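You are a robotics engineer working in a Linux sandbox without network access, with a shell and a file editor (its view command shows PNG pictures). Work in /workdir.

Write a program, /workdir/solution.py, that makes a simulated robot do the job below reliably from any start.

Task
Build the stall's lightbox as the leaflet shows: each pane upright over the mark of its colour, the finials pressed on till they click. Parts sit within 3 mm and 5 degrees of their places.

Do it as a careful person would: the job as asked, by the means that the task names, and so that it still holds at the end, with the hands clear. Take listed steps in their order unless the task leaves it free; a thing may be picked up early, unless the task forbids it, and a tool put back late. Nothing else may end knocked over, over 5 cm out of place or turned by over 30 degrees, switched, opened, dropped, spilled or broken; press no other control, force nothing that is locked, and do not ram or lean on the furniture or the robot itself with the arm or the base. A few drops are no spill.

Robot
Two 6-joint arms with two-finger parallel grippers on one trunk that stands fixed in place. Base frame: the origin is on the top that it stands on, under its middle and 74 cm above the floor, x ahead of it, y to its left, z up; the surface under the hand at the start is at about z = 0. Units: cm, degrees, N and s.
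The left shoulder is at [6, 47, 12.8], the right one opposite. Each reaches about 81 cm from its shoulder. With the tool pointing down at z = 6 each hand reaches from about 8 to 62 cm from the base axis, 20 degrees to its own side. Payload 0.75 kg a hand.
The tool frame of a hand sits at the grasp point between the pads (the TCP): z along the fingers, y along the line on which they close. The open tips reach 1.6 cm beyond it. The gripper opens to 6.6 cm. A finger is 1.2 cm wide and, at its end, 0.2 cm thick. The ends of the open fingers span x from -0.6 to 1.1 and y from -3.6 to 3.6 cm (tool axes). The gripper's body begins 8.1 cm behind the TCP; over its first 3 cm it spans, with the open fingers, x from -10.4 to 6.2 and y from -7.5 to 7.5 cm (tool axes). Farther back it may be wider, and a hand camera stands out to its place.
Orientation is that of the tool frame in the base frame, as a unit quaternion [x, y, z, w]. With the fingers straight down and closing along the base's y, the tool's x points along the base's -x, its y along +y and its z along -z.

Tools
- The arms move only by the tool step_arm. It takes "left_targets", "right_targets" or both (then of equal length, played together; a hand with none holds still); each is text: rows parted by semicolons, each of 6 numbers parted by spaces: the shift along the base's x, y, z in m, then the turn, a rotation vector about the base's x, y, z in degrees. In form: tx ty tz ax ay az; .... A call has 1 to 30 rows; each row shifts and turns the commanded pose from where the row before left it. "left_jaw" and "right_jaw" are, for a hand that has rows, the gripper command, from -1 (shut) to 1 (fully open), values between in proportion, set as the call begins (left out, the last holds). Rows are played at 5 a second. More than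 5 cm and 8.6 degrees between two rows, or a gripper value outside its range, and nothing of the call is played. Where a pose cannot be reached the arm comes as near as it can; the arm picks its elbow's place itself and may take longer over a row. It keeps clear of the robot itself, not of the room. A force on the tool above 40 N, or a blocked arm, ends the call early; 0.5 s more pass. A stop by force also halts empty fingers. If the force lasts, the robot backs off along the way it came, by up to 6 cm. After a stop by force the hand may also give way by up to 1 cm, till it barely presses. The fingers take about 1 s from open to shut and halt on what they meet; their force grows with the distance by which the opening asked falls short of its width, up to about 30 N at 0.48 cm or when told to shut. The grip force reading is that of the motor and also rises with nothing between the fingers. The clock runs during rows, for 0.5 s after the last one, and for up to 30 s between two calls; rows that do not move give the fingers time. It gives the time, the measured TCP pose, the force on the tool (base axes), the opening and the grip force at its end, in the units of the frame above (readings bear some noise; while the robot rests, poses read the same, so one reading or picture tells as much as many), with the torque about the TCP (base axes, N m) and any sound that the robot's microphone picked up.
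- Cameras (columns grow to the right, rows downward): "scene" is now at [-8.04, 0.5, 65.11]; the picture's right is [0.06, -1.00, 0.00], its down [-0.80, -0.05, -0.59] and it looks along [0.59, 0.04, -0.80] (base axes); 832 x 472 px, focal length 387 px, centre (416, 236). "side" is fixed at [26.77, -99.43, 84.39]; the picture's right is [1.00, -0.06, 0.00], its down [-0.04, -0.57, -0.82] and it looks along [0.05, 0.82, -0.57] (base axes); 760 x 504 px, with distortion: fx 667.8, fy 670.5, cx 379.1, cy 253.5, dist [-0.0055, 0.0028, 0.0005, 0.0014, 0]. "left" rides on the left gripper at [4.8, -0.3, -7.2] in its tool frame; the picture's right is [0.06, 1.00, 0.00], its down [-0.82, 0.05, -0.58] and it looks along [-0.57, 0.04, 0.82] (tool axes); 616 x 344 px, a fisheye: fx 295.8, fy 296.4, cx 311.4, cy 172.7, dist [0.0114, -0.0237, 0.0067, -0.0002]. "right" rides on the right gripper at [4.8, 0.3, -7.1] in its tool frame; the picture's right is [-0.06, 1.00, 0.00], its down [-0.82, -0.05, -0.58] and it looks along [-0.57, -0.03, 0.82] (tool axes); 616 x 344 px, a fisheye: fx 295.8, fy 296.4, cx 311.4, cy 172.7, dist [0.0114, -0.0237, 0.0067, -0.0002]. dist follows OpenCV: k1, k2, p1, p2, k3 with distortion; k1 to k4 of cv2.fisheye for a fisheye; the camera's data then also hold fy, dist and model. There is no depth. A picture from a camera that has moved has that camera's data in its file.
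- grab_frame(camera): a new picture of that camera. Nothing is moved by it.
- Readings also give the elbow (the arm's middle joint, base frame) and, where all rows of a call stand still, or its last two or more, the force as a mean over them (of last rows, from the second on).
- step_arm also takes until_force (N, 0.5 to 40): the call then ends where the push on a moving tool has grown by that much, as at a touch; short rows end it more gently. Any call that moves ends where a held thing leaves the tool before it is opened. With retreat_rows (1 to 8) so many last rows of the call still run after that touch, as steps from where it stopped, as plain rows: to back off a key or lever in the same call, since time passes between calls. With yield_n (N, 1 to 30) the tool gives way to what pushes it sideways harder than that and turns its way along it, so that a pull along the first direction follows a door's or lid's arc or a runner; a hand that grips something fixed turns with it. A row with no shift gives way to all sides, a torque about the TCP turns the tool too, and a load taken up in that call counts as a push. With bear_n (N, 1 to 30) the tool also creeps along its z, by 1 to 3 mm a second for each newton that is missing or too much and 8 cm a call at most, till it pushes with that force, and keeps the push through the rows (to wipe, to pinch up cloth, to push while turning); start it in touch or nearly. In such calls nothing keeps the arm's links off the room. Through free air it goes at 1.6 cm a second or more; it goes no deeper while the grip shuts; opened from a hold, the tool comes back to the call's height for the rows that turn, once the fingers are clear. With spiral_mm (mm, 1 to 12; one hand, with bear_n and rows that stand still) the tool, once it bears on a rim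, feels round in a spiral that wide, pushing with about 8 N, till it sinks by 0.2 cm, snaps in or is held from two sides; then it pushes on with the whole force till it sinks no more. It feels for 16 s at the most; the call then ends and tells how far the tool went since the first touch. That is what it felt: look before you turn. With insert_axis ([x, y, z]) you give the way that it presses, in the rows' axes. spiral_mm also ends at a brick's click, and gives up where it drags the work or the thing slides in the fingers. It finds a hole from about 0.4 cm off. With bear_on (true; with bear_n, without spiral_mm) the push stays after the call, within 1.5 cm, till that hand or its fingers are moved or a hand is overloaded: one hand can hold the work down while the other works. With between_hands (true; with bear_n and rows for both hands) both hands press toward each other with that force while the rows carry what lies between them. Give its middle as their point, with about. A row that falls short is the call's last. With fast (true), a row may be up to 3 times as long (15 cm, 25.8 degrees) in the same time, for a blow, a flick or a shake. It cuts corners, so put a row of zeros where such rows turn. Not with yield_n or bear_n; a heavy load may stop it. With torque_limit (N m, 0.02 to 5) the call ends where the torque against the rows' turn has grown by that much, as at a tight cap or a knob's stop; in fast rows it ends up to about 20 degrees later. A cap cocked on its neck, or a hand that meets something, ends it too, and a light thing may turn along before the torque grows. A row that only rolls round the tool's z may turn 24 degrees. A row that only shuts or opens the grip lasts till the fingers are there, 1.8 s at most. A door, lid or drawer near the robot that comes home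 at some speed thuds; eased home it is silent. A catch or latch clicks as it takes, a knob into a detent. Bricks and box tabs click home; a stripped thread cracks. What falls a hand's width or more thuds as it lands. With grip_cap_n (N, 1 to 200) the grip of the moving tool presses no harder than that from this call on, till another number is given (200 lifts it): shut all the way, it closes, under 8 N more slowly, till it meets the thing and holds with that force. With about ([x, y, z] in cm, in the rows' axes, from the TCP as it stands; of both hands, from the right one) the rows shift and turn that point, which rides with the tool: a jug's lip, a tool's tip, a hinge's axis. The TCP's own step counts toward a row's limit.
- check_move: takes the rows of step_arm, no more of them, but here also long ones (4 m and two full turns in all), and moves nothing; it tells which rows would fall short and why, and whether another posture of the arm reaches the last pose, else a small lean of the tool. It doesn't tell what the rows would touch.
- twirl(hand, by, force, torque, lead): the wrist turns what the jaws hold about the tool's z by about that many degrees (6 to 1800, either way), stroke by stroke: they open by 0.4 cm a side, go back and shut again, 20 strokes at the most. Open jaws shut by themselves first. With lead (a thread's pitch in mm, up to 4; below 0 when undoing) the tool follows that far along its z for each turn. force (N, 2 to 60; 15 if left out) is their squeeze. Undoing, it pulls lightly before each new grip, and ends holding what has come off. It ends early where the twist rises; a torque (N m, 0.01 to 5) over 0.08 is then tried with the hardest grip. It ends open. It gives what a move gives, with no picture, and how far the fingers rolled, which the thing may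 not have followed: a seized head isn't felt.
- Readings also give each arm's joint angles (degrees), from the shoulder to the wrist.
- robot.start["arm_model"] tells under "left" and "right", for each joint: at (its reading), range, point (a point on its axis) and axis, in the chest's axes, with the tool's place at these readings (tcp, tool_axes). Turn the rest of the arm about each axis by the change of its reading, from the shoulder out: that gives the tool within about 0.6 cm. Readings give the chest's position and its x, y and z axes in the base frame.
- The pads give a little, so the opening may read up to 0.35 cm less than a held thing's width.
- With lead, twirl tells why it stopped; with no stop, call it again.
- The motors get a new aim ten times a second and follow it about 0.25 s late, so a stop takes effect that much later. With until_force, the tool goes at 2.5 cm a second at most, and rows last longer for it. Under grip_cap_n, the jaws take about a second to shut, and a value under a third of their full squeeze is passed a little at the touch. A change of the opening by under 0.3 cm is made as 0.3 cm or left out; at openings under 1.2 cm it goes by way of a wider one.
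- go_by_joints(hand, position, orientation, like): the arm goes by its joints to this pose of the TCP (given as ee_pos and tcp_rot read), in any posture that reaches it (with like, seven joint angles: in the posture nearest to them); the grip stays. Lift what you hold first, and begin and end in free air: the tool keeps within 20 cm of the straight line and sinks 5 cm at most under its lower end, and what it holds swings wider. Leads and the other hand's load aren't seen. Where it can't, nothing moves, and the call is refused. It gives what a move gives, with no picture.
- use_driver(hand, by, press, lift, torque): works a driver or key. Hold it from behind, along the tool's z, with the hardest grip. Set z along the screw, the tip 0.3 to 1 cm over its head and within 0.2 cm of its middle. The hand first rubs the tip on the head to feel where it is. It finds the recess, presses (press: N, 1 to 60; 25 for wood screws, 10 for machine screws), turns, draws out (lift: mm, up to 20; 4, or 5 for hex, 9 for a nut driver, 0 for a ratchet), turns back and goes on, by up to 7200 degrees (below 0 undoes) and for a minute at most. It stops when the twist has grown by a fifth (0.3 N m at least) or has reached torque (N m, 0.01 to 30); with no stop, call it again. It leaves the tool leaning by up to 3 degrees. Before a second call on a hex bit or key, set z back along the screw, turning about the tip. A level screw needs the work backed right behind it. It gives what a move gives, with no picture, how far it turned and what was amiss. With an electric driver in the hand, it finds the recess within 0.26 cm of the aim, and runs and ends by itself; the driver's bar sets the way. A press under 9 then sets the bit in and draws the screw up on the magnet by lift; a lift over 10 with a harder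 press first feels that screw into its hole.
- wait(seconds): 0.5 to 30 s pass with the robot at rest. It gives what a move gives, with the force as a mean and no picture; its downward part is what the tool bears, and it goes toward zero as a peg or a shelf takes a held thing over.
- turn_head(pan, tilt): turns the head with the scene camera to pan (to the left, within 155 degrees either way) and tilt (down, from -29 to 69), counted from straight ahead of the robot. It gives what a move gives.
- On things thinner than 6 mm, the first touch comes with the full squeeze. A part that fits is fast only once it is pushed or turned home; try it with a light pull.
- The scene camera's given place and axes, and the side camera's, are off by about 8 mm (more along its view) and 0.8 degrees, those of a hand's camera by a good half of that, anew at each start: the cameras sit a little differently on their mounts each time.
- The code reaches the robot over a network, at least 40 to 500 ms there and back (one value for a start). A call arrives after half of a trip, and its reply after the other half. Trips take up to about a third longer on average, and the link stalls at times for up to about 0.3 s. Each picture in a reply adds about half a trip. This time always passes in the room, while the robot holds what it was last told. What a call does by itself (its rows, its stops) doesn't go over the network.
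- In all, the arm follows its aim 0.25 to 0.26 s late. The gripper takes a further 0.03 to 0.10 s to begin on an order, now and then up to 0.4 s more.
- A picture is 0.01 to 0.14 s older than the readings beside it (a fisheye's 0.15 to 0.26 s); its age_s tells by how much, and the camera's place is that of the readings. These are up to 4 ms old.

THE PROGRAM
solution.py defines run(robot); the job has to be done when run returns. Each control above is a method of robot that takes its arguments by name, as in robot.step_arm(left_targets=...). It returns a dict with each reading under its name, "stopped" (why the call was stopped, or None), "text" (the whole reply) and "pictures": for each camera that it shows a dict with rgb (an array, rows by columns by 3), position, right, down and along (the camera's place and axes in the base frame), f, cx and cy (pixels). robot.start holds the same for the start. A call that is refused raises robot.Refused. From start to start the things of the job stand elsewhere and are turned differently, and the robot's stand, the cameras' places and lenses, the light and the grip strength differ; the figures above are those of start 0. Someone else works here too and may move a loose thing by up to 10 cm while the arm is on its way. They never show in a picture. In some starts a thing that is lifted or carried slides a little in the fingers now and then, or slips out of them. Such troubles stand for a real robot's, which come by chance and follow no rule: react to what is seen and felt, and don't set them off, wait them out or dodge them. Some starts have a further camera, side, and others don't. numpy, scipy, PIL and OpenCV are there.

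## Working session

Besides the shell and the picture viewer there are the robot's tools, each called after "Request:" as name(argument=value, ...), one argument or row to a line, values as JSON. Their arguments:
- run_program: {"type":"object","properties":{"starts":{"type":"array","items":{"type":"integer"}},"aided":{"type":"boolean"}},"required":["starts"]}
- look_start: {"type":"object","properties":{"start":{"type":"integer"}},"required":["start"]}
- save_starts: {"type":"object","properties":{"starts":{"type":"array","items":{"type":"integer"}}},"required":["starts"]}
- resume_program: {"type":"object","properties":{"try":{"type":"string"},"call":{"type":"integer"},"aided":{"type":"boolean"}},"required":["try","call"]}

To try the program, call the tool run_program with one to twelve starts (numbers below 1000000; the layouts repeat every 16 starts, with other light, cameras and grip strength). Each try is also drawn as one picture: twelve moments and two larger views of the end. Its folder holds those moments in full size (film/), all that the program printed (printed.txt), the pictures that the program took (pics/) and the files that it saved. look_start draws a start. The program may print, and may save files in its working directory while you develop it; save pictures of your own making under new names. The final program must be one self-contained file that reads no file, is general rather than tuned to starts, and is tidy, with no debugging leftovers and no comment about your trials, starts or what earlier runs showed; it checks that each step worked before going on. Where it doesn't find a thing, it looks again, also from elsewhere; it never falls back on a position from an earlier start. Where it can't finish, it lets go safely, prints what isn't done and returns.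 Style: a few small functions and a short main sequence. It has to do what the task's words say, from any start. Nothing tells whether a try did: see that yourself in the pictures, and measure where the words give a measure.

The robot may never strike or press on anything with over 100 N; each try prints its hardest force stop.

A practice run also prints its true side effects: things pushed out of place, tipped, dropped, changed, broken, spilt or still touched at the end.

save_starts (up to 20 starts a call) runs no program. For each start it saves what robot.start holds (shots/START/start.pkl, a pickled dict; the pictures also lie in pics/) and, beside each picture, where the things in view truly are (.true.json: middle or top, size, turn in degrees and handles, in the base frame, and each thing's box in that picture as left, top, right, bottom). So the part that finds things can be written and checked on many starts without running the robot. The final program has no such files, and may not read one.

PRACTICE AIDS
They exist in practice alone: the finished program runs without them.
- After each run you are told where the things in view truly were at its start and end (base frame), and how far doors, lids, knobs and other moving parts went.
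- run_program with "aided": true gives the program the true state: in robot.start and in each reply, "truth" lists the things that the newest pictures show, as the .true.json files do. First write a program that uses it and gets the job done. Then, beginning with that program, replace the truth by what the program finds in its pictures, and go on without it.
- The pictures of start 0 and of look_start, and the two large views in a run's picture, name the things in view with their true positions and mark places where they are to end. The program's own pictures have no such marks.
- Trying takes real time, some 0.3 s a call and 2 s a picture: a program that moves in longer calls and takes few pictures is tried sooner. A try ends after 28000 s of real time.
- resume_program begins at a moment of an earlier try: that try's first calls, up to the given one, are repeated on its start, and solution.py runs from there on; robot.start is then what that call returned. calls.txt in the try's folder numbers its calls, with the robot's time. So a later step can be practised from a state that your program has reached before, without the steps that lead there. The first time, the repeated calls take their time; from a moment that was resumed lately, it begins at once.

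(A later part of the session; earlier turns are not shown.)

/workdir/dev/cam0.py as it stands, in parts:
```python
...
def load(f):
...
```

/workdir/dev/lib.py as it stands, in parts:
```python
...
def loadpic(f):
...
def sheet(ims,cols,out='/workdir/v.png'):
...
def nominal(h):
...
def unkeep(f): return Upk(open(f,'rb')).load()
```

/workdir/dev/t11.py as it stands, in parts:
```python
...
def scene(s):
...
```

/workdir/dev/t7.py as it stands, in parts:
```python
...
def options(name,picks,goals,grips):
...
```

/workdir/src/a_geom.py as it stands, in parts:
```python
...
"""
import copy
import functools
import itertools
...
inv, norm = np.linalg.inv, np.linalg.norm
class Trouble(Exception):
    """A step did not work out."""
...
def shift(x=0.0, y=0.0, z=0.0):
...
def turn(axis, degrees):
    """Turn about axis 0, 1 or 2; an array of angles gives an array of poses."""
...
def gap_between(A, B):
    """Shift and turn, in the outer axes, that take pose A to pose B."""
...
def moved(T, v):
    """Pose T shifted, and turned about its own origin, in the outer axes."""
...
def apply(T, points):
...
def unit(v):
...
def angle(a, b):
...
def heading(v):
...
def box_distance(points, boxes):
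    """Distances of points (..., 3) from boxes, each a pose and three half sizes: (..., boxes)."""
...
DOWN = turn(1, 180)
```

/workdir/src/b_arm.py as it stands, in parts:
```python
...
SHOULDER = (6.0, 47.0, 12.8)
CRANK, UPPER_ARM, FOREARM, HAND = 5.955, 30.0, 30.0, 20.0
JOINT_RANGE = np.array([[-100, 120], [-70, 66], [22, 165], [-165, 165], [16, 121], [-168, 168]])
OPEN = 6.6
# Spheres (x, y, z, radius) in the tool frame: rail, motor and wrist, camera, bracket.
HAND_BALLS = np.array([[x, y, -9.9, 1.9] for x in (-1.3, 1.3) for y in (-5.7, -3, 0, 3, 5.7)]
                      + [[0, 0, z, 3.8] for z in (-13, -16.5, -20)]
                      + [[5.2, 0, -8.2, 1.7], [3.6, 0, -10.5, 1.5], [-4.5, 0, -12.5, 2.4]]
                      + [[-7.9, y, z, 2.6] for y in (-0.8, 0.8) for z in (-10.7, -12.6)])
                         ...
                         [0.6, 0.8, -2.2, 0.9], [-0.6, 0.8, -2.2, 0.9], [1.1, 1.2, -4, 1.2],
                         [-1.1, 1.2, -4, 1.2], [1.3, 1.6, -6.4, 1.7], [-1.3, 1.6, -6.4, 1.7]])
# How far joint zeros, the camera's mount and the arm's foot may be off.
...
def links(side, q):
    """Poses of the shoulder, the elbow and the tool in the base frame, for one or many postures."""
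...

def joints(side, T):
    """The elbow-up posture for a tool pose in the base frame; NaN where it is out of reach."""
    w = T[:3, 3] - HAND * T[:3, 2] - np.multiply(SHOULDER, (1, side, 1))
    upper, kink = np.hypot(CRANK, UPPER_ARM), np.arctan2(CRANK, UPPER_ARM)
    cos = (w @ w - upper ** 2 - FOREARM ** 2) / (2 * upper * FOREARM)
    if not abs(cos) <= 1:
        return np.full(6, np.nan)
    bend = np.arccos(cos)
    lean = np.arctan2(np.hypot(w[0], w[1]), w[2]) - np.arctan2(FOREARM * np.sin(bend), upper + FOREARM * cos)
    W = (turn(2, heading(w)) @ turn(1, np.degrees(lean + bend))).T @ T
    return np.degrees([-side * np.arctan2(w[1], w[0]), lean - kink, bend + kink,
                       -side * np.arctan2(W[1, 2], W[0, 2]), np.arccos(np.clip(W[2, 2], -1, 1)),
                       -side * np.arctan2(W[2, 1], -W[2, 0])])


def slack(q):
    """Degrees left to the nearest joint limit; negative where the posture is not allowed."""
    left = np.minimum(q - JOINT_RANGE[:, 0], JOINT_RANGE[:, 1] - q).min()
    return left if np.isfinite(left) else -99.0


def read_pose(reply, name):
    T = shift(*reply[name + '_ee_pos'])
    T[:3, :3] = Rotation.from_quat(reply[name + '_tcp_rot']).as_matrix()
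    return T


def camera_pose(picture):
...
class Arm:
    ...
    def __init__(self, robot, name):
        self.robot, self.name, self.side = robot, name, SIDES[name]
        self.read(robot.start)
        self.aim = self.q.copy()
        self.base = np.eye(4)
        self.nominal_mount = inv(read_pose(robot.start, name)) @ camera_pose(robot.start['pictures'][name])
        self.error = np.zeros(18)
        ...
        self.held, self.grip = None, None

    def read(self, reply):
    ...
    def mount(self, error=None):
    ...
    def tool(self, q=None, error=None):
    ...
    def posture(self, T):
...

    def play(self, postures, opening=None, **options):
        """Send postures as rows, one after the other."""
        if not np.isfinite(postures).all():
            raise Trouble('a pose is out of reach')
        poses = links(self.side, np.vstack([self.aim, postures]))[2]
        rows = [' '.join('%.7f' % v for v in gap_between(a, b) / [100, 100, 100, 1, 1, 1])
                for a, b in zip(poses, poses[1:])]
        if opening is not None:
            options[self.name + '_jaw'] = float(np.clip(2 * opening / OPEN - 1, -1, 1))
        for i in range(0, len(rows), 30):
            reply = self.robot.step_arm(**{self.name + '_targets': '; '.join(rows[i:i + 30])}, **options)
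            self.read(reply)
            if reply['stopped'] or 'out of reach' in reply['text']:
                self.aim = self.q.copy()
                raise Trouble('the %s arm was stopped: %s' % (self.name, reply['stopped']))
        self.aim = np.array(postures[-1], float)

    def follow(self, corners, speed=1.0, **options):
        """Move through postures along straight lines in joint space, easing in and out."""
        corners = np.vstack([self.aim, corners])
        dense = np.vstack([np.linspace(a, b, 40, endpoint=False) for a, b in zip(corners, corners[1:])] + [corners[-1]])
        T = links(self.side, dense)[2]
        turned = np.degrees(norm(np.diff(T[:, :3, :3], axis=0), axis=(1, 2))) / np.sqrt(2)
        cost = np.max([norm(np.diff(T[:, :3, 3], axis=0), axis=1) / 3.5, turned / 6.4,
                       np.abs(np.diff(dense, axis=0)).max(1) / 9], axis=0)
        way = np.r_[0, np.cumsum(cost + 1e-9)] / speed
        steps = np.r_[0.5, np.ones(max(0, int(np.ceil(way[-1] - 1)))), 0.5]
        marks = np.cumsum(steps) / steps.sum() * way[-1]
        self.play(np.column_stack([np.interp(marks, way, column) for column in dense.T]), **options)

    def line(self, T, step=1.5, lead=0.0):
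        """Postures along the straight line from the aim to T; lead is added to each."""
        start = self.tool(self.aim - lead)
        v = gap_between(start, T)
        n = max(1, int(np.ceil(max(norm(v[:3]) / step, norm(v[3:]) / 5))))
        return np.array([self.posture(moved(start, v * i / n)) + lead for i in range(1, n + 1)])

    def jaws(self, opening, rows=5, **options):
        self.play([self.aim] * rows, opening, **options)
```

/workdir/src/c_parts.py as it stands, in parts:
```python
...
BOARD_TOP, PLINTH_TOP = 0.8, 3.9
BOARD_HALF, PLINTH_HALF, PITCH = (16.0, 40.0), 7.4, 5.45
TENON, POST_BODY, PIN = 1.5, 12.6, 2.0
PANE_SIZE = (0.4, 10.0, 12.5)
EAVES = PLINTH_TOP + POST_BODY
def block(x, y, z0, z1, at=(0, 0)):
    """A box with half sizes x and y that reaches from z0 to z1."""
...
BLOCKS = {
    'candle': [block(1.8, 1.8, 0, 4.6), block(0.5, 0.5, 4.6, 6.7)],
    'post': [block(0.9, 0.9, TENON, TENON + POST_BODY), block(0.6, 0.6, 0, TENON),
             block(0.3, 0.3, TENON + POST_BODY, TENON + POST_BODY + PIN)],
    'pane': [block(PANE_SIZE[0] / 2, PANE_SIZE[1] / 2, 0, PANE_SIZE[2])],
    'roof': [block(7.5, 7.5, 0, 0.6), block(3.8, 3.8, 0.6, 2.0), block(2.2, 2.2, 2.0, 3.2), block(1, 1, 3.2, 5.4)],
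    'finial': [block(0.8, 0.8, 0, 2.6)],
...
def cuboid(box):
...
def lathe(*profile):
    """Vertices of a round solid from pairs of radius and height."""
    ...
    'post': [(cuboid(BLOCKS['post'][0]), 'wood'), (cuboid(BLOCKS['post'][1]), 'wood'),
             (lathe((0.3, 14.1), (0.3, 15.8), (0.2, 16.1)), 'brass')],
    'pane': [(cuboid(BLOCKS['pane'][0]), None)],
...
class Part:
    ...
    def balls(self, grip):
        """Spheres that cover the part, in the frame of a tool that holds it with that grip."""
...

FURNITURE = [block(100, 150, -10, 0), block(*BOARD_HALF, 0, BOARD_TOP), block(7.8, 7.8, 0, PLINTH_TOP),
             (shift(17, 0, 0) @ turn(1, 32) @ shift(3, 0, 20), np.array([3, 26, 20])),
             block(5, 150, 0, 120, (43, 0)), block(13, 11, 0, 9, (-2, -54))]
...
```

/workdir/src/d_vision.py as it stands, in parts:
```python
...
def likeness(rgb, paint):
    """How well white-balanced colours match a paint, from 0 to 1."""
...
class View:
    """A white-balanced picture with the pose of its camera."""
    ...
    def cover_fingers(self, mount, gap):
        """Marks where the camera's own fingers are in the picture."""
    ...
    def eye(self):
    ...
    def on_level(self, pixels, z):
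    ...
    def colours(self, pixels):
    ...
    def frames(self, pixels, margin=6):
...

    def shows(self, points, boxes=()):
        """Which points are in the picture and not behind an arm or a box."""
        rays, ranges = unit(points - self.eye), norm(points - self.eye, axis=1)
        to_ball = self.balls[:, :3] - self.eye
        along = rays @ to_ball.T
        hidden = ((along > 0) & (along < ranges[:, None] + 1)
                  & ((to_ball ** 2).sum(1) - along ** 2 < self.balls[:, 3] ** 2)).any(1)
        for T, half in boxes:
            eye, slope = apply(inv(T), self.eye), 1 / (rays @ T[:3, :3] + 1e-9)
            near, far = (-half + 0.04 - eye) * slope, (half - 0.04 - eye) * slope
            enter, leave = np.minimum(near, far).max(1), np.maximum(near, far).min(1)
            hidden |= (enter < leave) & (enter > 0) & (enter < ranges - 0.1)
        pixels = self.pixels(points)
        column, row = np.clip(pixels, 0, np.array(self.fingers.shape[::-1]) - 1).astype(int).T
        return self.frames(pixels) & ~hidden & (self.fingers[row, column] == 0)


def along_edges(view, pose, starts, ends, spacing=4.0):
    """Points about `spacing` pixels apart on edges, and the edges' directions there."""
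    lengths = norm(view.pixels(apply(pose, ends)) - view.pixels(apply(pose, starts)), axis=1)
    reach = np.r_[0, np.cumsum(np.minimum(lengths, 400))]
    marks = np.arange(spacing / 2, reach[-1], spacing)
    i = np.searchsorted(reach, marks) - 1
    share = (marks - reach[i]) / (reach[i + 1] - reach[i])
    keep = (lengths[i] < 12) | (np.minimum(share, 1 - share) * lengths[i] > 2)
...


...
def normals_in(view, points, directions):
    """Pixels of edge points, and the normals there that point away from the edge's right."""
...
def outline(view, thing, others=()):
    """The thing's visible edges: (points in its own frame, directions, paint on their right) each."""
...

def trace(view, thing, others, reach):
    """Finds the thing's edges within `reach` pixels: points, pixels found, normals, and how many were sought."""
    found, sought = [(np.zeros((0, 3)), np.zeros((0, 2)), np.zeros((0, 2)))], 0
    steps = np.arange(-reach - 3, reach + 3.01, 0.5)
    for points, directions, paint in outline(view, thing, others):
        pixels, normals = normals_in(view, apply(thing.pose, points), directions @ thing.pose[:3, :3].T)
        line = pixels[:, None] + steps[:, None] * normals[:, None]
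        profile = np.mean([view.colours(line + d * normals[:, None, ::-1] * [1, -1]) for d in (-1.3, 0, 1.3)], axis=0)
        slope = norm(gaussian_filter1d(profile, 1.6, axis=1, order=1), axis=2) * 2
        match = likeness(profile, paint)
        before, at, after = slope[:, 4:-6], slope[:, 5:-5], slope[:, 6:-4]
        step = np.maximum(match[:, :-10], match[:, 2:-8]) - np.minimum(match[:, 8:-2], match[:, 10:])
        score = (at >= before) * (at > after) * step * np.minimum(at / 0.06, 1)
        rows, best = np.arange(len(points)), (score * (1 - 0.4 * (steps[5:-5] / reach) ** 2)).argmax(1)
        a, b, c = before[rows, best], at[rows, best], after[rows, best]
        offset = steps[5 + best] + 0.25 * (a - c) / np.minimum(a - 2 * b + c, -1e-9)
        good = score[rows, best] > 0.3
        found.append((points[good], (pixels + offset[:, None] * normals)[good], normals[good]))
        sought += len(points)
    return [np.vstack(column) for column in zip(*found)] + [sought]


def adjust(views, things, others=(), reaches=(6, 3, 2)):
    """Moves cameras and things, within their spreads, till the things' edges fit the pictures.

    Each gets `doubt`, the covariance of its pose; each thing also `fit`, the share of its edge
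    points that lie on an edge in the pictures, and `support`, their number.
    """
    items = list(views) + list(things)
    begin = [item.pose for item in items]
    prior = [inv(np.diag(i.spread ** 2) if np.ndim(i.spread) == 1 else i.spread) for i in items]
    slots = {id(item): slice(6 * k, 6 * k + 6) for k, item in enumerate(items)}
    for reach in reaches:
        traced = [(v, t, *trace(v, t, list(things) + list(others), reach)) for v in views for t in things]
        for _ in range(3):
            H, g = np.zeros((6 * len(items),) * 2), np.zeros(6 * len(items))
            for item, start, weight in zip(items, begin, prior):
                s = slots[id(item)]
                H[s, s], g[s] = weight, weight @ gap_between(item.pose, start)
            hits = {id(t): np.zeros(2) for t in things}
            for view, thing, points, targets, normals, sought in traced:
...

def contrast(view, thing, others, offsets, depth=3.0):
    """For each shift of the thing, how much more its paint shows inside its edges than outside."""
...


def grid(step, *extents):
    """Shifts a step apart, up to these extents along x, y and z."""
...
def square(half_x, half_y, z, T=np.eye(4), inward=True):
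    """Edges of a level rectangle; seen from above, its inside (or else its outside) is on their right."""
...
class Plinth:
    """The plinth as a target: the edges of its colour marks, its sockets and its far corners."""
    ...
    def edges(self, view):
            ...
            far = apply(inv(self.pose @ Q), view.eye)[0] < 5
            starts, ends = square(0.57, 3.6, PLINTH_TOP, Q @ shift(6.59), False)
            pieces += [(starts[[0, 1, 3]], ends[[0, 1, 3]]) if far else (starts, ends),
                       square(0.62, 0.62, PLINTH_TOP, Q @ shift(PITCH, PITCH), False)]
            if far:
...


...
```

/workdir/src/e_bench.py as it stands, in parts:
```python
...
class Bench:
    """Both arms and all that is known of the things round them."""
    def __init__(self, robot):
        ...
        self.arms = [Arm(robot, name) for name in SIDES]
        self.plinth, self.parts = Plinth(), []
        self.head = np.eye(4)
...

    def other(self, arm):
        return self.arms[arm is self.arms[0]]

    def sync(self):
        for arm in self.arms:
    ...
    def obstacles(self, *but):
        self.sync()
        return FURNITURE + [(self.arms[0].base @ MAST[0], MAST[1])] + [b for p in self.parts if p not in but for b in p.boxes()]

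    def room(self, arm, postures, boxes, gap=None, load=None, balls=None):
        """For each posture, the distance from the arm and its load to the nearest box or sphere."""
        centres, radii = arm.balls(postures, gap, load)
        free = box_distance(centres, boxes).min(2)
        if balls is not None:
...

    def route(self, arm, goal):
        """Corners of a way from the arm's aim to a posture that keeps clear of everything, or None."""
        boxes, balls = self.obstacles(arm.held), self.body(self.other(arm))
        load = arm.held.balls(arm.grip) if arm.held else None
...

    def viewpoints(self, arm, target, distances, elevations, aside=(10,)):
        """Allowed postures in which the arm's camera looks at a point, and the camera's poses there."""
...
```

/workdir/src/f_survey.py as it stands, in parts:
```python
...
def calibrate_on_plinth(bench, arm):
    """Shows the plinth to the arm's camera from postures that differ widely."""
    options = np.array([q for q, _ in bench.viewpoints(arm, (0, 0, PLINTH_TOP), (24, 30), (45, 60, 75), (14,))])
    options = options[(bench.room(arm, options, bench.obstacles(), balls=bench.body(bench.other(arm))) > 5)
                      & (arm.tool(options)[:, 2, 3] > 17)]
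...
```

View /workdir/v.png

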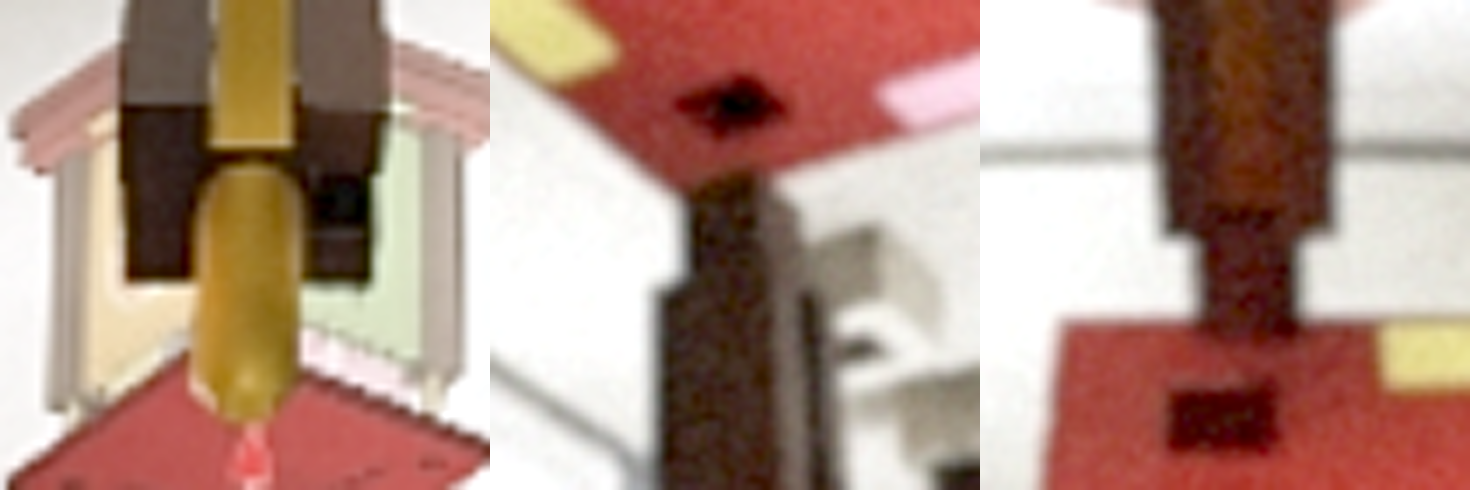

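```bash
cd /workdir; python3 - <<'E'
s=open('src/d_vision.py').read()
a=s.index('def trace('); b=s.index('def contrast(')
s=s[:a]+'''def trace(view, thing, others, reach):
    """Finds the thing's edges within `reach` pixels: points, pixels found, normals, and how many were sought."""
    found, sought = [(np.zeros((0, 3)), np.zeros((0, 2)), np.zeros((0, 2)))], 0
    steps = np.arange(-reach - 3, reach + 3.01, 0.5)
    for points, directions, paint in outline(view, thing, others):
        pixels, normals = normals_in(view, apply(thing.pose, points), directions @ thing.pose[:3, :3].T)
        line = pixels[:, None] + steps[:, None] * normals[:, None]
        profile = np.mean([view.colours(line + d * normals[:, None, ::-1] * [1, -1]) for d in (-1.3, 0, 1.3)], axis=0)
        # The lens blurs linear light, so an edge lies where that changes fastest.
        sharp, slope = (norm(gaussian_filter1d(p, 1.6, axis=1, order=1), axis=2) for p in (profile ** 2.2, profile))
        match = likeness(profile, paint)
        before, at, after = sharp[:, 4:-6], sharp[:, 5:-5], sharp[:, 6:-4]
        step = np.maximum(match[:, :-10], match[:, 1:-9]) - np.minimum(match[:, 8:-2], match[:, 10:])
        score = (at >= before) * (at > after) * step * np.minimum(slope[:, 5:-5] / 0.03, 1)
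        rows, best = np.arange(len(points)), (score * (1 - 0.4 * (steps[5:-5] / reach) ** 2)).argmax(1)
        a, b, c = before[rows, best], at[rows, best], after[rows, best]
        offset = steps[5 + best] + 0.25 * (a - c) / np.minimum(a - 2 * b + c, -1e-9)
        good = score[rows, best] > 0.25
        found.append((points[good], (pixels + offset[:, None] * normals)[good], normals[good]))
        sought += len(points)
    return [np.vstack(column) for column in zip(*found)] + [sought]


def adjust(views, things, others=(), reaches=(6, 3, 2)):
    """Moves cameras and things, within their spreads, till the things' edges fit the pictures.

    Each gets `doubt`, the covariance of its pose; each thing also `fit`, the share of its edge
    points that lie on an edge in the pictures, and `support`, their number.
    """
    items = list(views) + list(things)
    begin = [item.pose for item in items]
    prior = [inv(np.diag(i.spread ** 2) if np.ndim(i.spread) == 1 else i.spread) for i in items]
    slots = {id(item): slice(6 * k, 6 * k + 6) for k, item in enumerate(items)}
    for reach in reaches:
        traced = [(v, t, *trace(v, t, list(things) + list(others), reach)) for v in views for t in things]
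        for _ in range(3):
            H, g = np.zeros((6 * len(items),) * 2), np.zeros(6 * len(items))
            for item, start, weight in zip(items, begin, prior):
                s = slots[id(item)]
                H[s, s], g[s] = weight, weight @ gap_between(item.pose, start)
            hits = {id(t): np.zeros(2) for t in things}
            for view, thing, points, targets, normals, sought in traced:
                P = apply(thing.pose, points)
                at = view.pixels(P + np.vstack([np.zeros(3), np.eye(3) * 0.01])[:, None])
                miss = ((targets - at[0]) * normals).sum(1)
                slope = ((at[1:] - at[0]) * normals).sum(2).T / 0.01
                J = np.zeros((len(P), len(g)))
                for item, sign in ((thing, 1), (view, -1)):
                    J[:, slots[id(item)]] = sign * np.c_[slope, np.radians(np.cross(P - item.pose[:3, 3], slope))]
                weight = 2.5 / (1 + len(P) / 80) / (1 + (miss / (0.3 * reach)) ** 2)
                # An outline may also look evenly swollen or shrunk by a fraction of a pixel.
                swell, firmness = J.T @ weight, weight.sum() + 10
                H += J.T @ (J * weight[:, None]) - np.outer(swell, swell) / firmness
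                g += J.T @ (miss * weight) - swell * (miss @ weight) / firmness
                hits[id(thing)] += (np.abs(miss) < 1.3).sum(), sought
            step = np.linalg.solve(H, g)
            for item in items:
                item.pose = moved(item.pose, step[slots[id(item)]])
    covariance = inv(H)
    for item in items:
        item.doubt = covariance[slots[id(item)], slots[id(item)]]
    for thing in things:
        thing.support, thing.fit = hits[id(thing)][0], hits[id(thing)][0] / max(1, hits[id(thing)][1])


'''+s[b:]
a=s.index('    def shows('); b=s.index('def along_edges')
s=s[:a]+'''    def shows(self, points, boxes=()):
        """Which points are in the picture and not behind an arm or a box."""
        pixels = self.pixels(points)
        column, row = np.clip(pixels, 0, np.array(self.fingers.shape[::-1]) - 1).astype(int).T
        return self.frames(pixels) & (self.fingers[row, column] == 0) & ~hidden(self.eye, points, self.balls, boxes)


def hidden(eye, points, balls, boxes):
    """Which points lie behind a sphere or a box, as seen from the eye."""
    rays, ranges = unit(points - eye), norm(points - eye, axis=1)[:, None]
    to_ball = balls[:, :3] - eye
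    along = rays @ to_ball.T
    behind = ((along > 0) & (along < ranges + 0.3) & ((to_ball ** 2).sum(1) - along ** 2 < balls[:, 3] ** 2)).any(1)
    if not boxes:
        return behind
    T, half = np.array([b[0] for b in boxes]), np.array([b[1] for b in boxes]) - 0.04
    local = np.einsum('bi,bij->bj', eye - T[:, :3, 3], T[:, :3, :3])
    slope = 1 / ((rays @ np.hstack(T[:, :3, :3])).reshape(len(points), -1, 3) + 1e-9)
    near, far = (-half - local) * slope, (half - local) * slope
    enter, leave = np.minimum(near, far).max(2), np.maximum(near, far).min(2)
    return behind | ((enter < leave) & (enter > 0) & (enter < ranges - 0.1)).any(1)


'''+s[b:]
open('src/d_vision.py','w').write(s)
E
cat > dev/t16.py <<'E'
exec(open('/workdir/dev/lib.py').read())
# plinth dimensions from residuals per edge class
bench,truth,C,_=unkeep('runs/008_start0/k002_cal_c22.pkl'); R={}
for f in sorted(glob.glob('runs/00[468]_start[05]/pics/0[0-2]*_[lr]*.png')):
    if '/000_' in f: continue
    p=loadpic(f); H=bench.head if 'start0' in f else shift(-36.8,-7)
    v=View(p,H@camera_pose(p),np.r_[1,1,1,3,3,3]); v.cover_fingers(nominal('left' if 'left' in f else 'right'),6.0)
    o=grid(0.3,3,3,0); v.pose=shift(*-o[contrast(v,bench.plinth,[],o,4).argmax()])@v.pose
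    adjust([v],[bench.plinth],reaches=(8,5,3,2))
    if bench.plinth.fit<0.8: continue
    P,tg,n,_=trace(v,bench.plinth,[],2); W=v.on_level(tg,3.9); hi=np.abs(P[:,:2]).argmax(1); i=np.arange(len(P))
    a,b=np.abs(P[i,hi]),np.abs(P[i,1-hi]); A,B=np.abs(W[i,hi]),np.abs(W[i,1-hi])
    for name,m,val in (('inner',(abs(a-6.02)<.03)&(b<3.5),A),('outer',(abs(a-7.16)<.03)&(b<3.5),A),('end',(abs(b-3.6)<.03)&(a>6.1)&(a<7.1),B),('rim',abs(a-7.4)<.03,A),('sock out',(abs(a-6.07)<.015)&(b>4.5),A),('sock in',(abs(b-4.83)<.015)&(a<6.05),B)):
        if m.sum()>3: R.setdefault(name,[]).append(np.median(val[m]))
for k,L in R.items(): print(k,len(L),'%.3f +- %.3f'%(np.median(L),np.std(L)))
bench,truth,C,(v1,)=unkeep('runs/008_start0/k004_insp_c42.pkl'); bench,truth,C,(v2,)=unkeep('runs/008_start0/k005_insp_c44.pkl')
post=bench.arms[0].held
for vs in ([v1],[v2],[v1,v2]):
    post.pose=shift(5.4,5.25,5.3)@turn(2,90); post.spread=np.r_[.3,.3,.15,1.5,1.5,1.5]
    adjust(vs,[bench.plinth,post],bench.parts); print(apply(post.pose,[0,0,8.05]),post.pose[:3,3],np.sqrt(np.diag(post.doubt)),post.fit)
E
python3 dev/t16.py
```

```text
inner 37 6.043 +- 0.009
outer 34 7.134 +- 0.010
end 37 3.568 +- 0.008
rim 37 7.410 +- 0.008
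sock out 37 6.098 +- 0.010
sock in 37 4.769 +- 0.010
[ 5.24  5.4  13.37] [5.36 5.36 5.32] [0.1  0.17 0.11 1.16 0.66 1.41] 0.8333333333333334
[ 5.4   5.25 13.37] [5.43 5.16 5.32] [0.17 0.03 0.11 0.33 1.2  1.43] 0.9558823529411765
[ 5.17  5.25 13.48] [5.26 5.16 5.43] [0.04 0.03 0.04 0.32 0.33 1.31] 0.8657718120805369
```

```bash
cd /workdir; python3 - <<'E'
s=open('src/d_vision.py').read()
s=s.replace('square(0.57, 3.6,','square(0.545, 3.57,').replace('square(0.62, 0.62,','square(0.66, 0.66,')
open('src/d_vision.py','w').write(s)

s=open('src/b_arm.py').read()
a=s.index('def joints('); b=s.index('def read_pose')
s=s[:a]+'''def joints(side, T):
    """The elbow-up postures for tool poses in the base frame; NaN where they are out of reach."""
    w = T[..., :3, 3] - HAND * T[..., :3, 2] - np.multiply(SHOULDER, (1, side, 1))
    x, y, z = np.moveaxis(w, -1, 0)
    upper, kink = np.hypot(CRANK, UPPER_ARM), np.arctan2(CRANK, UPPER_ARM)
    cos = (x * x + y * y + z * z - upper ** 2 - FOREARM ** 2) / (2 * upper * FOREARM)
    bend = np.arccos(np.where(np.abs(cos) <= 1, cos, np.nan))
    swing = np.arctan2(y, x)
    lean = np.arctan2(np.hypot(x, y), z) - np.arctan2(FOREARM * np.sin(bend), upper + FOREARM * cos)
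    W = turn(1, -np.degrees(lean + bend)) @ turn(2, -np.degrees(swing)) @ T
    return np.degrees(np.stack([-side * swing, lean - kink, bend + kink, -side * np.arctan2(W[..., 1, 2], W[..., 0, 2]),
                                np.arccos(np.clip(W[..., 2, 2], -1, 1)),
                                -side * np.arctan2(W[..., 2, 1], -W[..., 2, 0])], -1))


def slack(q):
    """Degrees left to the nearest joint limit; negative where a posture is not allowed."""
    return np.nan_to_num(np.minimum(q - JOINT_RANGE[:, 0], JOINT_RANGE[:, 1] - q).min(-1), nan=-99)


'''+s[b:]
s=s.replace('''OPEN = 6.6
''','''# By how many degrees each joint lags behind its aim.
FRICTION = np.array([0.33, 0.68, 0.45, 0.2, 0.12, 0.28])
OPEN, PAD = 6.6, 0.35
''')
s=s.replace("[-1.1, 1.2, -4, 1.2], [1.3, 1.6, -6.4, 1.7], [-1.3, 1.6, -6.4, 1.7]])","[-1.1, 1.2, -4, 1.2], [1.3, 1.6, -6.4, 1.7], [-1.3, 1.6, -6.4, 1.7]]) + [PAD, 0, 0, 0]")
s=s.replace("        self.aim = self.q.copy()\n        self.base = np.eye(4)\n","        self.aim, self.bias, self.partner = self.q, np.zeros(6), None\n        self.base = np.eye(4)\n")
a=s.index('    def play(')
s=s[:a]+'''    def play(self, postures, opening=None, **options):
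        """Sends postures as rows, one after the other."""
        if (slack(np.array(postures)) < -3).any():
            raise Trouble('a pose is out of the %s arm\\'s reach' % self.name)
        poses = links(self.side, np.vstack([self.aim, postures]))[2]
        rows = [' '.join('%.7f' % v for v in gap_between(a, b) / [100, 100, 100, 1, 1, 1])
                for a, b in zip(poses, poses[1:])]
        if opening is not None:
            options[self.name + '_jaw'] = float(np.clip(2 * opening / OPEN - 1, -1, 1))
        for i in range(0, len(rows), 30):
            reply = self.robot.step_arm(**{self.name + '_targets': '; '.join(rows[i:i + 30])}, **options)
            self.read(reply)
            self.partner.read(reply)
            if reply['stopped'] or 'out of reach' in reply['text']:
                self.aim = self.q
                raise Trouble('the %s arm was stopped: %s' % (self.name, reply['stopped']))
        self.aim = np.array(postures[-1], float)

    def follow(self, corners, speed=1.0, **options):
        """Moves through postures along straight lines in joint space, easing in and out."""
        corners = np.vstack([self.aim, corners])
        dense = np.vstack([np.linspace(a, b, 40, endpoint=False) for a, b in zip(corners, corners[1:])] + [corners[-1]])
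        T = links(self.side, dense)[2]
        turned = np.degrees(norm(np.diff(T[:, :3, :3], axis=0), axis=(1, 2))) / np.sqrt(2)
        cost = np.max([norm(np.diff(T[:, :3, 3], axis=0), axis=1) / 3.5, turned / 6.4,
                       np.abs(np.diff(dense, axis=0)).max(1) / 9], axis=0)
        way = np.r_[0, np.cumsum(cost + 1e-9)] / speed
        steps = np.r_[0.5, np.ones(max(0, int(np.ceil(way[-1] - 1)))), 0.5]
        marks = np.cumsum(steps) / steps.sum() * way[-1]
        self.play(np.column_stack([np.interp(marks, way, column) for column in dense.T]), **options)
        self.bias = self.aim - self.q - 0.7 * FRICTION * np.clip((corners[-1] - corners[-2]) / 2, -1, 1)

    def creep(self, T, learn=0.6, push=0.0, **options):
        """Moves the tool along a straight line, leading each joint by its friction.

        In free air, `learn` is the share of the miss at the end that corrects later moves.
        """
        start = self.tool()
        v = gap_between(start, T)
        rows = int(np.ceil(max(2, norm(v[:3]) / 0.8 + 1.5, norm(v[3:]) / 3)))
        shares = np.linspace(0, 1, rows + 1)
        path = self.posture(np.array([moved(start, v * s) for s in shares + 0.3 * shares * (1 - shares)]))
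        way = np.clip(np.diff(path, axis=0) * rows / 0.12, -1, 1)
        self.play(path[1:] + self.bias + FRICTION * way + push, **options)
        self.bias = self.bias + learn * np.clip(path[-1] - self.q, -1, 1)

    def settle(self, T, held=np.eye(4), within=0.07):
        """Creeps till the tool, or a point that rides with it, stands over its goal."""
        for _ in range(4):
            self.creep(T)
            miss = gap_between(self.tool() @ held, T @ held)
            if norm(miss[:3] * [1, 1, 0.5]) < within:
                return

    def jaws(self, opening):
        self.play([self.aim] * int(2 + abs(opening - self.gap)), opening)
'''
open('src/b_arm.py','w').write(s)

s=open('src/c_parts.py').read()
s=s.replace("TENON, POST_BODY, PIN = 1.5, 12.6, 2.0","TENON, POST_BODY, PIN, ROOF_PLATE = 1.6, 12.6, 1.9, 0.5")
s=s.replace("block(0.6, 0.6, 0, TENON)","block(0.57, 0.57, 0, TENON)").replace("lathe((0.3, 14.1), (0.3, 15.8), (0.2, 16.1))","lathe((0.33, 14.2), (0.33, 15.75), (0.17, 16.1))")
s=s.replace("block(7.5, 7.5, 0, 0.6), block(3.8, 3.8, 0.6, 2.0)","block(7.5, 7.5, 0, ROOF_PLATE), block(3.8, 3.8, ROOF_PLATE, 2.0)")
s=s.replace("FURNITURE = [block(100, 150, -10, 0), block(*BOARD_HALF, 0, BOARD_TOP), block(7.8, 7.8, 0, PLINTH_TOP),","FLOOR = [block(100, 150, -10, 0), block(*BOARD_HALF, 0, BOARD_TOP)]\nFURNITURE = [block(7.8, 7.8, 0, PLINTH_TOP),")
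open('src/c_parts.py','w').write(s)

s=open('src/e_bench.py').read()
s=s.replace('''        self.plinth, self.parts = Plinth(), []''','''        self.arms[0].partner, self.arms[1].partner = self.arms[::-1]
        self.plinth, self.parts = Plinth(), []''')
s=s.replace('''    def other(self, arm):
        return self.arms[arm is self.arms[0]]

''','').replace('self.other(arm)','arm.partner')
s=s.replace("return FURNITURE + [(self","return FLOOR + FURNITURE + [(self")
a=s.index('    def viewpoints(')
s=s[:a]+'''    def viewpoints(self, arm, target, distances, elevations, aside=10):
        """Postures in which the arm's camera looks at a point and the arm is clear of things."""
        stands = np.array([turn(0, -90 - e) @ shift(z=-d) @ turn(2, roll) @ turn(0, -aside)
                           for e in elevations for d in distances for roll in range(0, 360, 45)])
        cameras = shift(*target) @ turn(2, np.arange(0, 360, 12.0))[:, None] @ stands
        q = arm.posture(cameras.reshape(-1, 4, 4) @ inv(arm.mount()))
        q = q[slack(q) > 4]
        return q[self.room(arm, q, self.obstacles(), OPEN) > 2] if len(q) else q
'''
open('src/e_bench.py','w').write(s)

s=open('src/f_survey.py').read()
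s=s.replace("options = np.array([q for q, _ in bench.viewpoints(arm, (0, 0, PLINTH_TOP), (24, 30), (45, 60, 75), (14,))])","options = bench.viewpoints(arm, (0, 0, PLINTH_TOP), (24, 30), (45, 60, 75), 14)").replace("bench.other(arm)","arm.partner")
open('src/f_survey.py','w').write(s)
E
cat > src/g_plan.py <<'E'


# ---------------------------------------------------------------- choosing a hand and a grasp

def grasps(points, azimuths, steepest, depth, cost):
    """Tool poses in a part's frame that pinch it at these points, and what each costs."""
    rows = list(itertools.product(points, azimuths, range(-steepest, steepest + 1, 10)))
    return (np.array([shift(*p) @ turn(2, a) @ turn(1, t) @ DOWN @ shift(-PAD, 0, -depth) for p, a, t in rows]),
            np.array([cost(p, abs(t)) for p, _, t in rows]))


ROUND = range(0, 360, 15)
GRASPS = {
    'candle': grasps([(0, 0, 3)], ROUND, 70, 0.3, lambda p, t: t / 40),
    'post': grasps([(0, 0, z) for z in (7, 9, 11, 13)], range(0, 360, 90), 70, 0.3, lambda p, t: p[2] / 8 + t / 80),
    'pane': grasps([(0, y, 11.3) for y in (-2.5, 0, 2.5)], (90, 270), 80, 0.2, lambda p, t: abs(p[1]) / 5 + t / 40),
    'roof': grasps([(0, 0, 4.4)], ROUND, 40, 0.6, lambda p, t: t / 20),
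    'finial': grasps([(0, 0, 1.2)], (0, 180), 90, 1.1, lambda p, t: abs(t - 60) / 40),
}
# For each kind: the opening to reach for it, its width, the turns that leave it the same,
# and how far over its place it first meets what takes it.
OPENING = {'candle': 6.4, 'post': 3.4, 'pane': 2.2, 'roof': 4.6, 'finial': 3.2}
WIDTH = {'candle': 3.8, 'post': 1.8, 'pane': 0.4, 'roof': 2.0, 'finial': 1.7}
SYMMETRY = {'candle': ROUND, 'post': (0,), 'pane': (0, 180), 'roof': range(0, 360, 90), 'finial': ROUND}
ENTRY = {'candle': 0.8, 'post': TENON, 'pane': POST_BODY, 'roof': PIN, 'finial': PIN - ROOF_PLATE}
BACK, LIFT, HOVER = shift(z=-6), shift(z=3.5), 1.5

Plan = collections.namedtuple('Plan', 'cost arm part grasp goal')


def rate(bench, arm, part, stations, gaps):
    """The cost of each row of tool poses that one arm is to pass through; infinite where it cannot."""
    q = arm.posture(stations)
    spare = slack(q).min(1)
    good = (spare > 2.5) & (np.abs(np.diff(q, axis=1)).max((1, 2)) < 45)
    cost = np.full(len(q), np.inf)
    if good.any():
        boxes = bench.obstacles(part)[len(FLOOR):]
        room, floor = (np.min([bench.room(arm, q[good, k], some, gap, margin=0.6) for k, gap in enumerate(gaps)], axis=0)
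                       for some in (boxes, FLOOR))
        cost[good] = np.where((room > 0) & (floor > -0.1), 1 / (np.abs(room) + 0.4) + 4 / spare[good], np.inf)
    return cost


def rate_picks(bench, arm, part, grasp):
    at = part.pose @ grasp
    return rate(bench, arm, part, np.stack([at @ BACK, at, LIFT @ at], 1), (OPEN, OPENING[part.kind], WIDTH[part.kind]))


def rate_placings(bench, arm, part, at, entry):
    width = WIDTH[part.kind]
    return rate(bench, arm, part, np.stack([shift(z=entry + HOVER) @ at, shift(z=entry / 2) @ at, at, at @ BACK], 1),
                (width, width, width + 1.2, width + 1.2))


def plans(bench, parts, goal):
    """Ways to take one of these parts to the goal, the best first."""
    found = []
    for arm, part in itertools.product(bench.arms, parts):
        grasp, cost = GRASPS[part.kind]
        hand = np.einsum('kij,nj->kni', grasp[:, :3], np.c_[HAND_BALLS[:, :3], np.ones(len(HAND_BALLS))])
        clear = (box_distance(hand, BLOCKS[part.kind]).min(2) - HAND_BALLS[:, 3]).min(1) > 0.5
        cost = np.where(clear, cost + rate_picks(bench, arm, part, grasp), np.inf)
        best = [k for k in np.argsort(cost)[:120] if np.isfinite(cost[k])]
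        for spin in SYMMETRY[part.kind] if best else ():
            turned = goal @ turn(2, spin)
            total = cost[best] + rate_placings(bench, arm, part, turned @ grasp[best], ENTRY[part.kind])
            found += [Plan(c, arm, part, grasp[k], turned) for k, c in zip(best, total) if np.isfinite(c)]
    return sorted(found, key=lambda plan: plan.cost)
E
python3 - <<'E'
s=open('/workdir/src/a_geom.py').read()
s=s.replace('import copy\n','import collections\nimport copy\n'); open('/workdir/src/a_geom.py','w').write(s)
s=open('/workdir/src/e_bench.py').read()
s=s.replace('''gap=None, load=None, balls=None):
        """For each posture, the distance from the arm and its load to the nearest box or sphere."""
        centres, radii = arm.balls(postures, gap, load)
''','''gap=None, load=None, balls=None, margin=0.0):
        """For each posture, the distance from the arm and its load to the nearest box or sphere.

        The margin swells all of the arm but its fingers.
        """
        centres, radii = arm.balls(postures, gap, load)
        radii = radii + margin * (radii >= 1.5)
''');open('/workdir/src/e_bench.py','w').write(s)
E
cat >> dev/lib.py <<'E'
def true_parts(tr,C):
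    out=[]
    for t in tr:
        k=t['name'].split()[-1]
        if k not in BLOCKS: continue
        c=np.array(t['centre'])-[C[0],C[1],0]
        if k=='finial' or (k=='candle' and t['tilt']>60): T=shift(*c)@turn(2,t['yaw'])@turn(1,90)@shift(z=-1.3 if k=='finial' else -3.35)
        else: T=shift(*c)@turn(2,t['yaw']+(90 if k=='pane' else 0))@shift(z=-t['size'][2]/2)
        out.append(Part(k,T,t['name'].split()[0] if k=='pane' else None))
    return out
def ideal(s):
    st=pickle.load(open('/workdir/shots/%d/start.pkl'%s,'rb')); tr={}
    for f in glob.glob('/workdir/shots/%d/pics/*.true.json'%s):
        for t in json.load(open(f))['things']: tr[(t['name'],tuple(t.get('centre',())))]=t
    tr=list(tr.values())
    class R:
        start=st
        def grab_frame(s,camera): return st
    b=Bench(R()); C=[t for t in tr if 'plinth' in t['name']][0]['centre']; b.head=shift(-C[0],-C[1])
    for a in b.arms: a.base=b.head
    b.parts=true_parts(tr,C); return b,C
E
cat > dev/t17.py <<'E'
exec(open('/workdir/dev/lib.py').read())
Q=turn(2,np.arange(4)*90.)
jobs=[('candle',None,shift(z=PLINTH_TOP))]+[('post',None,Q[k]@shift(-PITCH,-PITCH,PLINTH_TOP-TENON)) for k in (1,2,0,3)]+[('pane',c,Q[k]@shift(PITCH,0,PLINTH_TOP)) for k,c in ((0,'yellow'),(3,'orange'),(1,'pink'),(2,'green'))]+[('roof',None,shift(z=EAVES))]+[('finial',None,Q[k]@shift(-PITCH,-PITCH,EAVES+ROOF_PLATE)) for k in (1,2,0,3)]
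for s in map(int,sys.argv[1:]):
    b,C=ideal(s); out=[]; t=time.time()
    for kind,col,goal in jobs:
        ps=[p for p in b.parts if p.kind==kind and not p.placed and p.colour==col]
        P=plans(b,ps,goal)
        if not P: out.append('%s NONE'%(col or kind)); ps and (setattr(ps[0],'pose',goal),setattr(ps[0],'placed',True)); continue
        p=P[0]; T=p.goal@p.grasp
        out.append('%s %s%d c%.1f z%.0f t%+.0f az%.0f'%((col or kind)[:4],p.arm.name[0],len(P),p.cost,p.grasp[2,3],angle(T[:3,2],-Z)*np.sign(T[2,0]),heading(T[:3,2]) if angle(T[:3,2],-Z)>1 else heading(-T[:3,0])))
        p.part.pose,p.part.placed=p.goal,True
    print(s,C[1],'%.0fs'%(time.time()-t),' | '.join(out))
E
python3 dev/t17.py 0 2 5 4
```

```text
0 2.0 3s cand r1419 c1.2 z3 t+10 az90 | post l115 c2.9 z11 t-30 az-90 | post l125 c2.0 z9 t-0 az90 | post l83 c2.1 z7 t-30 az0 | post l77 c1.7 z9 t-0 az180 | yellow NONE | oran r18 c2.3 z11 t+30 az-0 | pink NONE | gree r20 c2.2 z12 t-30 az90 | roof l66 c1.5 z5 t-20 az-30 | fini r66 c2.1 z2 t-60 az90 | fini l18 c2.5 z2 t+40 az-90 | fini r25 c2.3 z1 t+80 az90 | finial NONE
2 -3.0 3s cand r2760 c0.9 z3 t-0 az-165 | post l66 c3.0 z9 t-50 az-90 | post l83 c2.4 z9 t-20 az-0 | post l46 c2.8 z11 t+20 az-90 | post l41 c1.8 z9 t-0 az180 | yell r5 c3.2 z11 t+30 az90 | oran r36 c1.2 z11 t+10 az-0 | pink NONE | gree r34 c1.3 z11 t+10 az90 | roof l16 c2.0 z5 t-30 az-75 | fini r120 c1.9 z1 t+60 az90 | fini l31 c1.9 z2 t-60 az-90 | fini r123 c2.3 z2 t-60 az0 | fini r31 c1.9 z1 t+60 az-0
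5 7.0 3s cand l2688 c0.9 z3 t-0 az180 | post l152 c2.6 z11 t+20 az-90 | post l174 c1.9 z9 t-0 az-0 | post l93 c2.2 z11 t-0 az90 | post l41 c2.1 z9 t-0 az180 | yell l2 c4.1 z12 t-40 az-90 | orange NONE | pink NONE | gree r7 c2.9 z11 t+40 az90 | roof l165 c1.1 z5 t-10 az-45 | fini r104 c2.0 z1 t+60 az90 | fini l15 c2.4 z1 t+80 az-90 | fini r139 c2.2 z1 t+70 az-0 | fini r13 c2.4 z2 t-60 az15
4 12.0 4s cand l2718 c0.8 z3 t-0 az75 | post l172 c2.3 z11 t+10 az-90 | post l184 c1.8 z9 t-0 az-0 | post l117 c2.2 z11 t-0 az90 | post l46 c2.1 z9 t-0 az180 | yell l7 c2.0 z12 t-20 az-90 | orange NONE | pink NONE | green NONE | roof l298 c0.7 z5 t-0 az105 | fini r98 c1.7 z1 t+60 az90 | fini l84 c1.8 z1 t+60 az-90 | fini l72 c2.5 z2 t-50 az0 | fini r6 c3.0 z1 t+80 az30
```

```bash
cd /workdir; cat > dev/t18.py <<'E'
exec(open('/workdir/dev/lib.py').read())
Q=turn(2,np.arange(4)*90.)
G,cost=GRASPS['pane']
for s in map(int,sys.argv[1:]):
    b,C=ideal(s); print('plinth y',C[1])
    for k,p in enumerate([p for p in b.parts if p.kind=='post']): p.pose=Q[k]@shift(-PITCH,-PITCH,PLINTH_TOP-TENON)
    for k,c in ((0,'yellow'),(3,'orange'),(1,'pink'),(2,'green')):
        part=[p for p in b.parts if p.colour==c][0]; goal=Q[k]@shift(PITCH,0,PLINTH_TOP)
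        for arm in b.arms:
            def show(poses,rated):
                ik=np.min([slack(arm.posture(T)) for T in poses],axis=0)>2.5
                ik=ik.reshape(3,2,17).any(0); ok=np.isfinite(rated).reshape(3,2,17).any(0)
                return ' '.join(''.join('#' if o else '+' if i else '.' for i,o in zip(I,O)) for I,O in zip(ik,ok))
            at=part.pose@G; row='%-6s %s pick %s'%(c,arm.name[0],show([at,at@BACK,LIFT@at],rate_picks(b,arm,part,G)))
            at=goal@G; row+=' place %s'%show([at,shift(z=14.1)@at,at@BACK],rate_placings(b,arm,part,at,12.6))
            at=shift(z=3)@goal@G; row+=' early %s'%show([at,shift(z=10.4)@at],rate(b,arm,part,np.stack([shift(z=10.4)@at,at],1),(.4,1.6)))
            print(row)
E
python3 dev/t18.py 2 0 5 4
```

```text
plinth y -3.0
yellow l pick ..............+++ +++.............. place ............+++++ +++++............ early ............##### #####............
yellow r pick ++++########+.... ....########+++++ place ++++##........... ...........##++++ early ######........... ...........######
orange l pick ................. ................. place +................ ................+ early #................ ................#
orange r pick +###########++++. .+++##########+++ place ++++####......... .........####++++ early ########......... ........#########
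pink   l pick ................. ................. place ...........##++++ ++++##........... early ...........###### ######...........
pink   r pick ++++########..... .....#######+++++ place .............++++ ++++............. early .............#### ####.............
green  l pick ................. ................. place ++++###.......... ..........###++++ early #######.......... ..........#######
green  r pick +###########++++. .+++##########+++ place .........####++++ ++++####......... early .........######++ ########.........
plinth y 2.0
yellow l pick ............+++++ +++##............ place ...........##++++ ++++##........... early ...........###### ######...........
yellow r pick ++++########..... .....#######+++++ place +++++............ ............#++++ early #####............ ............#####
orange l pick ................. ................. place ++++............. .............++++ early ####............. .............####
orange r pick +###########+++.. ..++##########+++ place ++++##........... ..........###++++ early #######.......... ..........#######
pink   l pick ...............++ ++............... place .........####++++ ++++####......... early .........######## ########.........
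pink   r pick ++++#######...... ......######+++++ place ...............++ ++............... early ...............## ##...............
green  l pick ................. ................. place ++++####......... .........####++++ early ########......... .........########
green  r pick +###########++... ...+##########+++ place ..........###++++ ++++###.......... early ..........#####++ #######..........
plinth y 7.0
yellow l pick ...........++++++ +++###........... place ..........###++++ ++++###.......... early ..........####### #######..........
yellow r pick ++++#######...... ......######+++++ place ++++............. .............++++ early ####............. .............####
orange l pick ...............++ ++............... place ++++##........... ...........##++++ early ######........... ...........######
orange r pick +###########++... ...+##########+++ place ++++............. ............+++++ early #####............ ............#####
pink   l pick .............++++ ++++............. place ........#####++++ ++++#####........ early ........######### #########........
pink   r pick ++++#####........ ........####+++++ place ................. ................. early ................. .................
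green  l pick ................. ................. place ++++#####........ ........#####++++ early #########........ ........#########
green  r pick +###########+.... ....##########+++ place ...........##++++ ++++##........... early ...........####++ ######...........
plinth y 12.0
yellow l pick ..........##+++++ +++####.......... place .........####++++ ++++####......... early .........######## ########.........
yellow r pick ++++######....... .......#####+++++ place +++.............. ..............+++ early ###.............. ..............###
orange l pick .............++++ ++++............. place ++++####......... .........####++++ early ########......... .........########
orange r pick +###########+.... ....##########+++ place ++............... ...............++ early ##............... ...............##
pink   l pick ............+++++ +++##............ place .......######++++ ++++######....... early .......########## ##########.......
pink   r pick ++++####......... .........###+++++ place ................. ................. early ................. .................
green  l pick ................. ................. place ++++######....... .......######++++ early ##########....... .......##########
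green  r pick +##########...... .....#########+++ place ............+++++ +++++............ early ............###++ #####............
```

```bash
cd /workdir; cat > dev/t19.py <<'E'
exec(open('/workdir/dev/t11.py').read().split("if __name__")[0])
ims=[]
def wire(im,v,box,c):
    P=cuboid(box)
    for i in range(8):
        for j in (1,2,4):
            if not i&j:
                L=np.linspace(P[i],P[i|j],30); ok=((L-v.eye)@v.pose[:3,2])>5
                if ok.sum()>1: cv2.polylines(im,[np.int32(v.pixels(L[ok]))],False,c,1,cv2.LINE_AA)
for s in (0,2,4,5):
    b,v=scene(s); st=pickle.load(open('shots/%d/start.pkl'%s,'rb'))
    for name in ('scene','side'):
        if name not in st['pictures']: continue
        p=st['pictures'][name]
        w=v if name=='scene' else View(p,b.head@camera_pose(p),np.ones(6))
        im=np.ascontiguousarray(p['rgb'][:,:,::-1])
        wire(im,w,(shift(17,0,0)@turn(1,32)@shift(0,0,20),np.array([0,26,20])),(0,255,0)); wire(im,w,FURNITURE[3],(255,0,255))
        ims.append(im)
sheet(ims[:6],2)
E
python3 dev/t19.py
```

```text
(no output)
```

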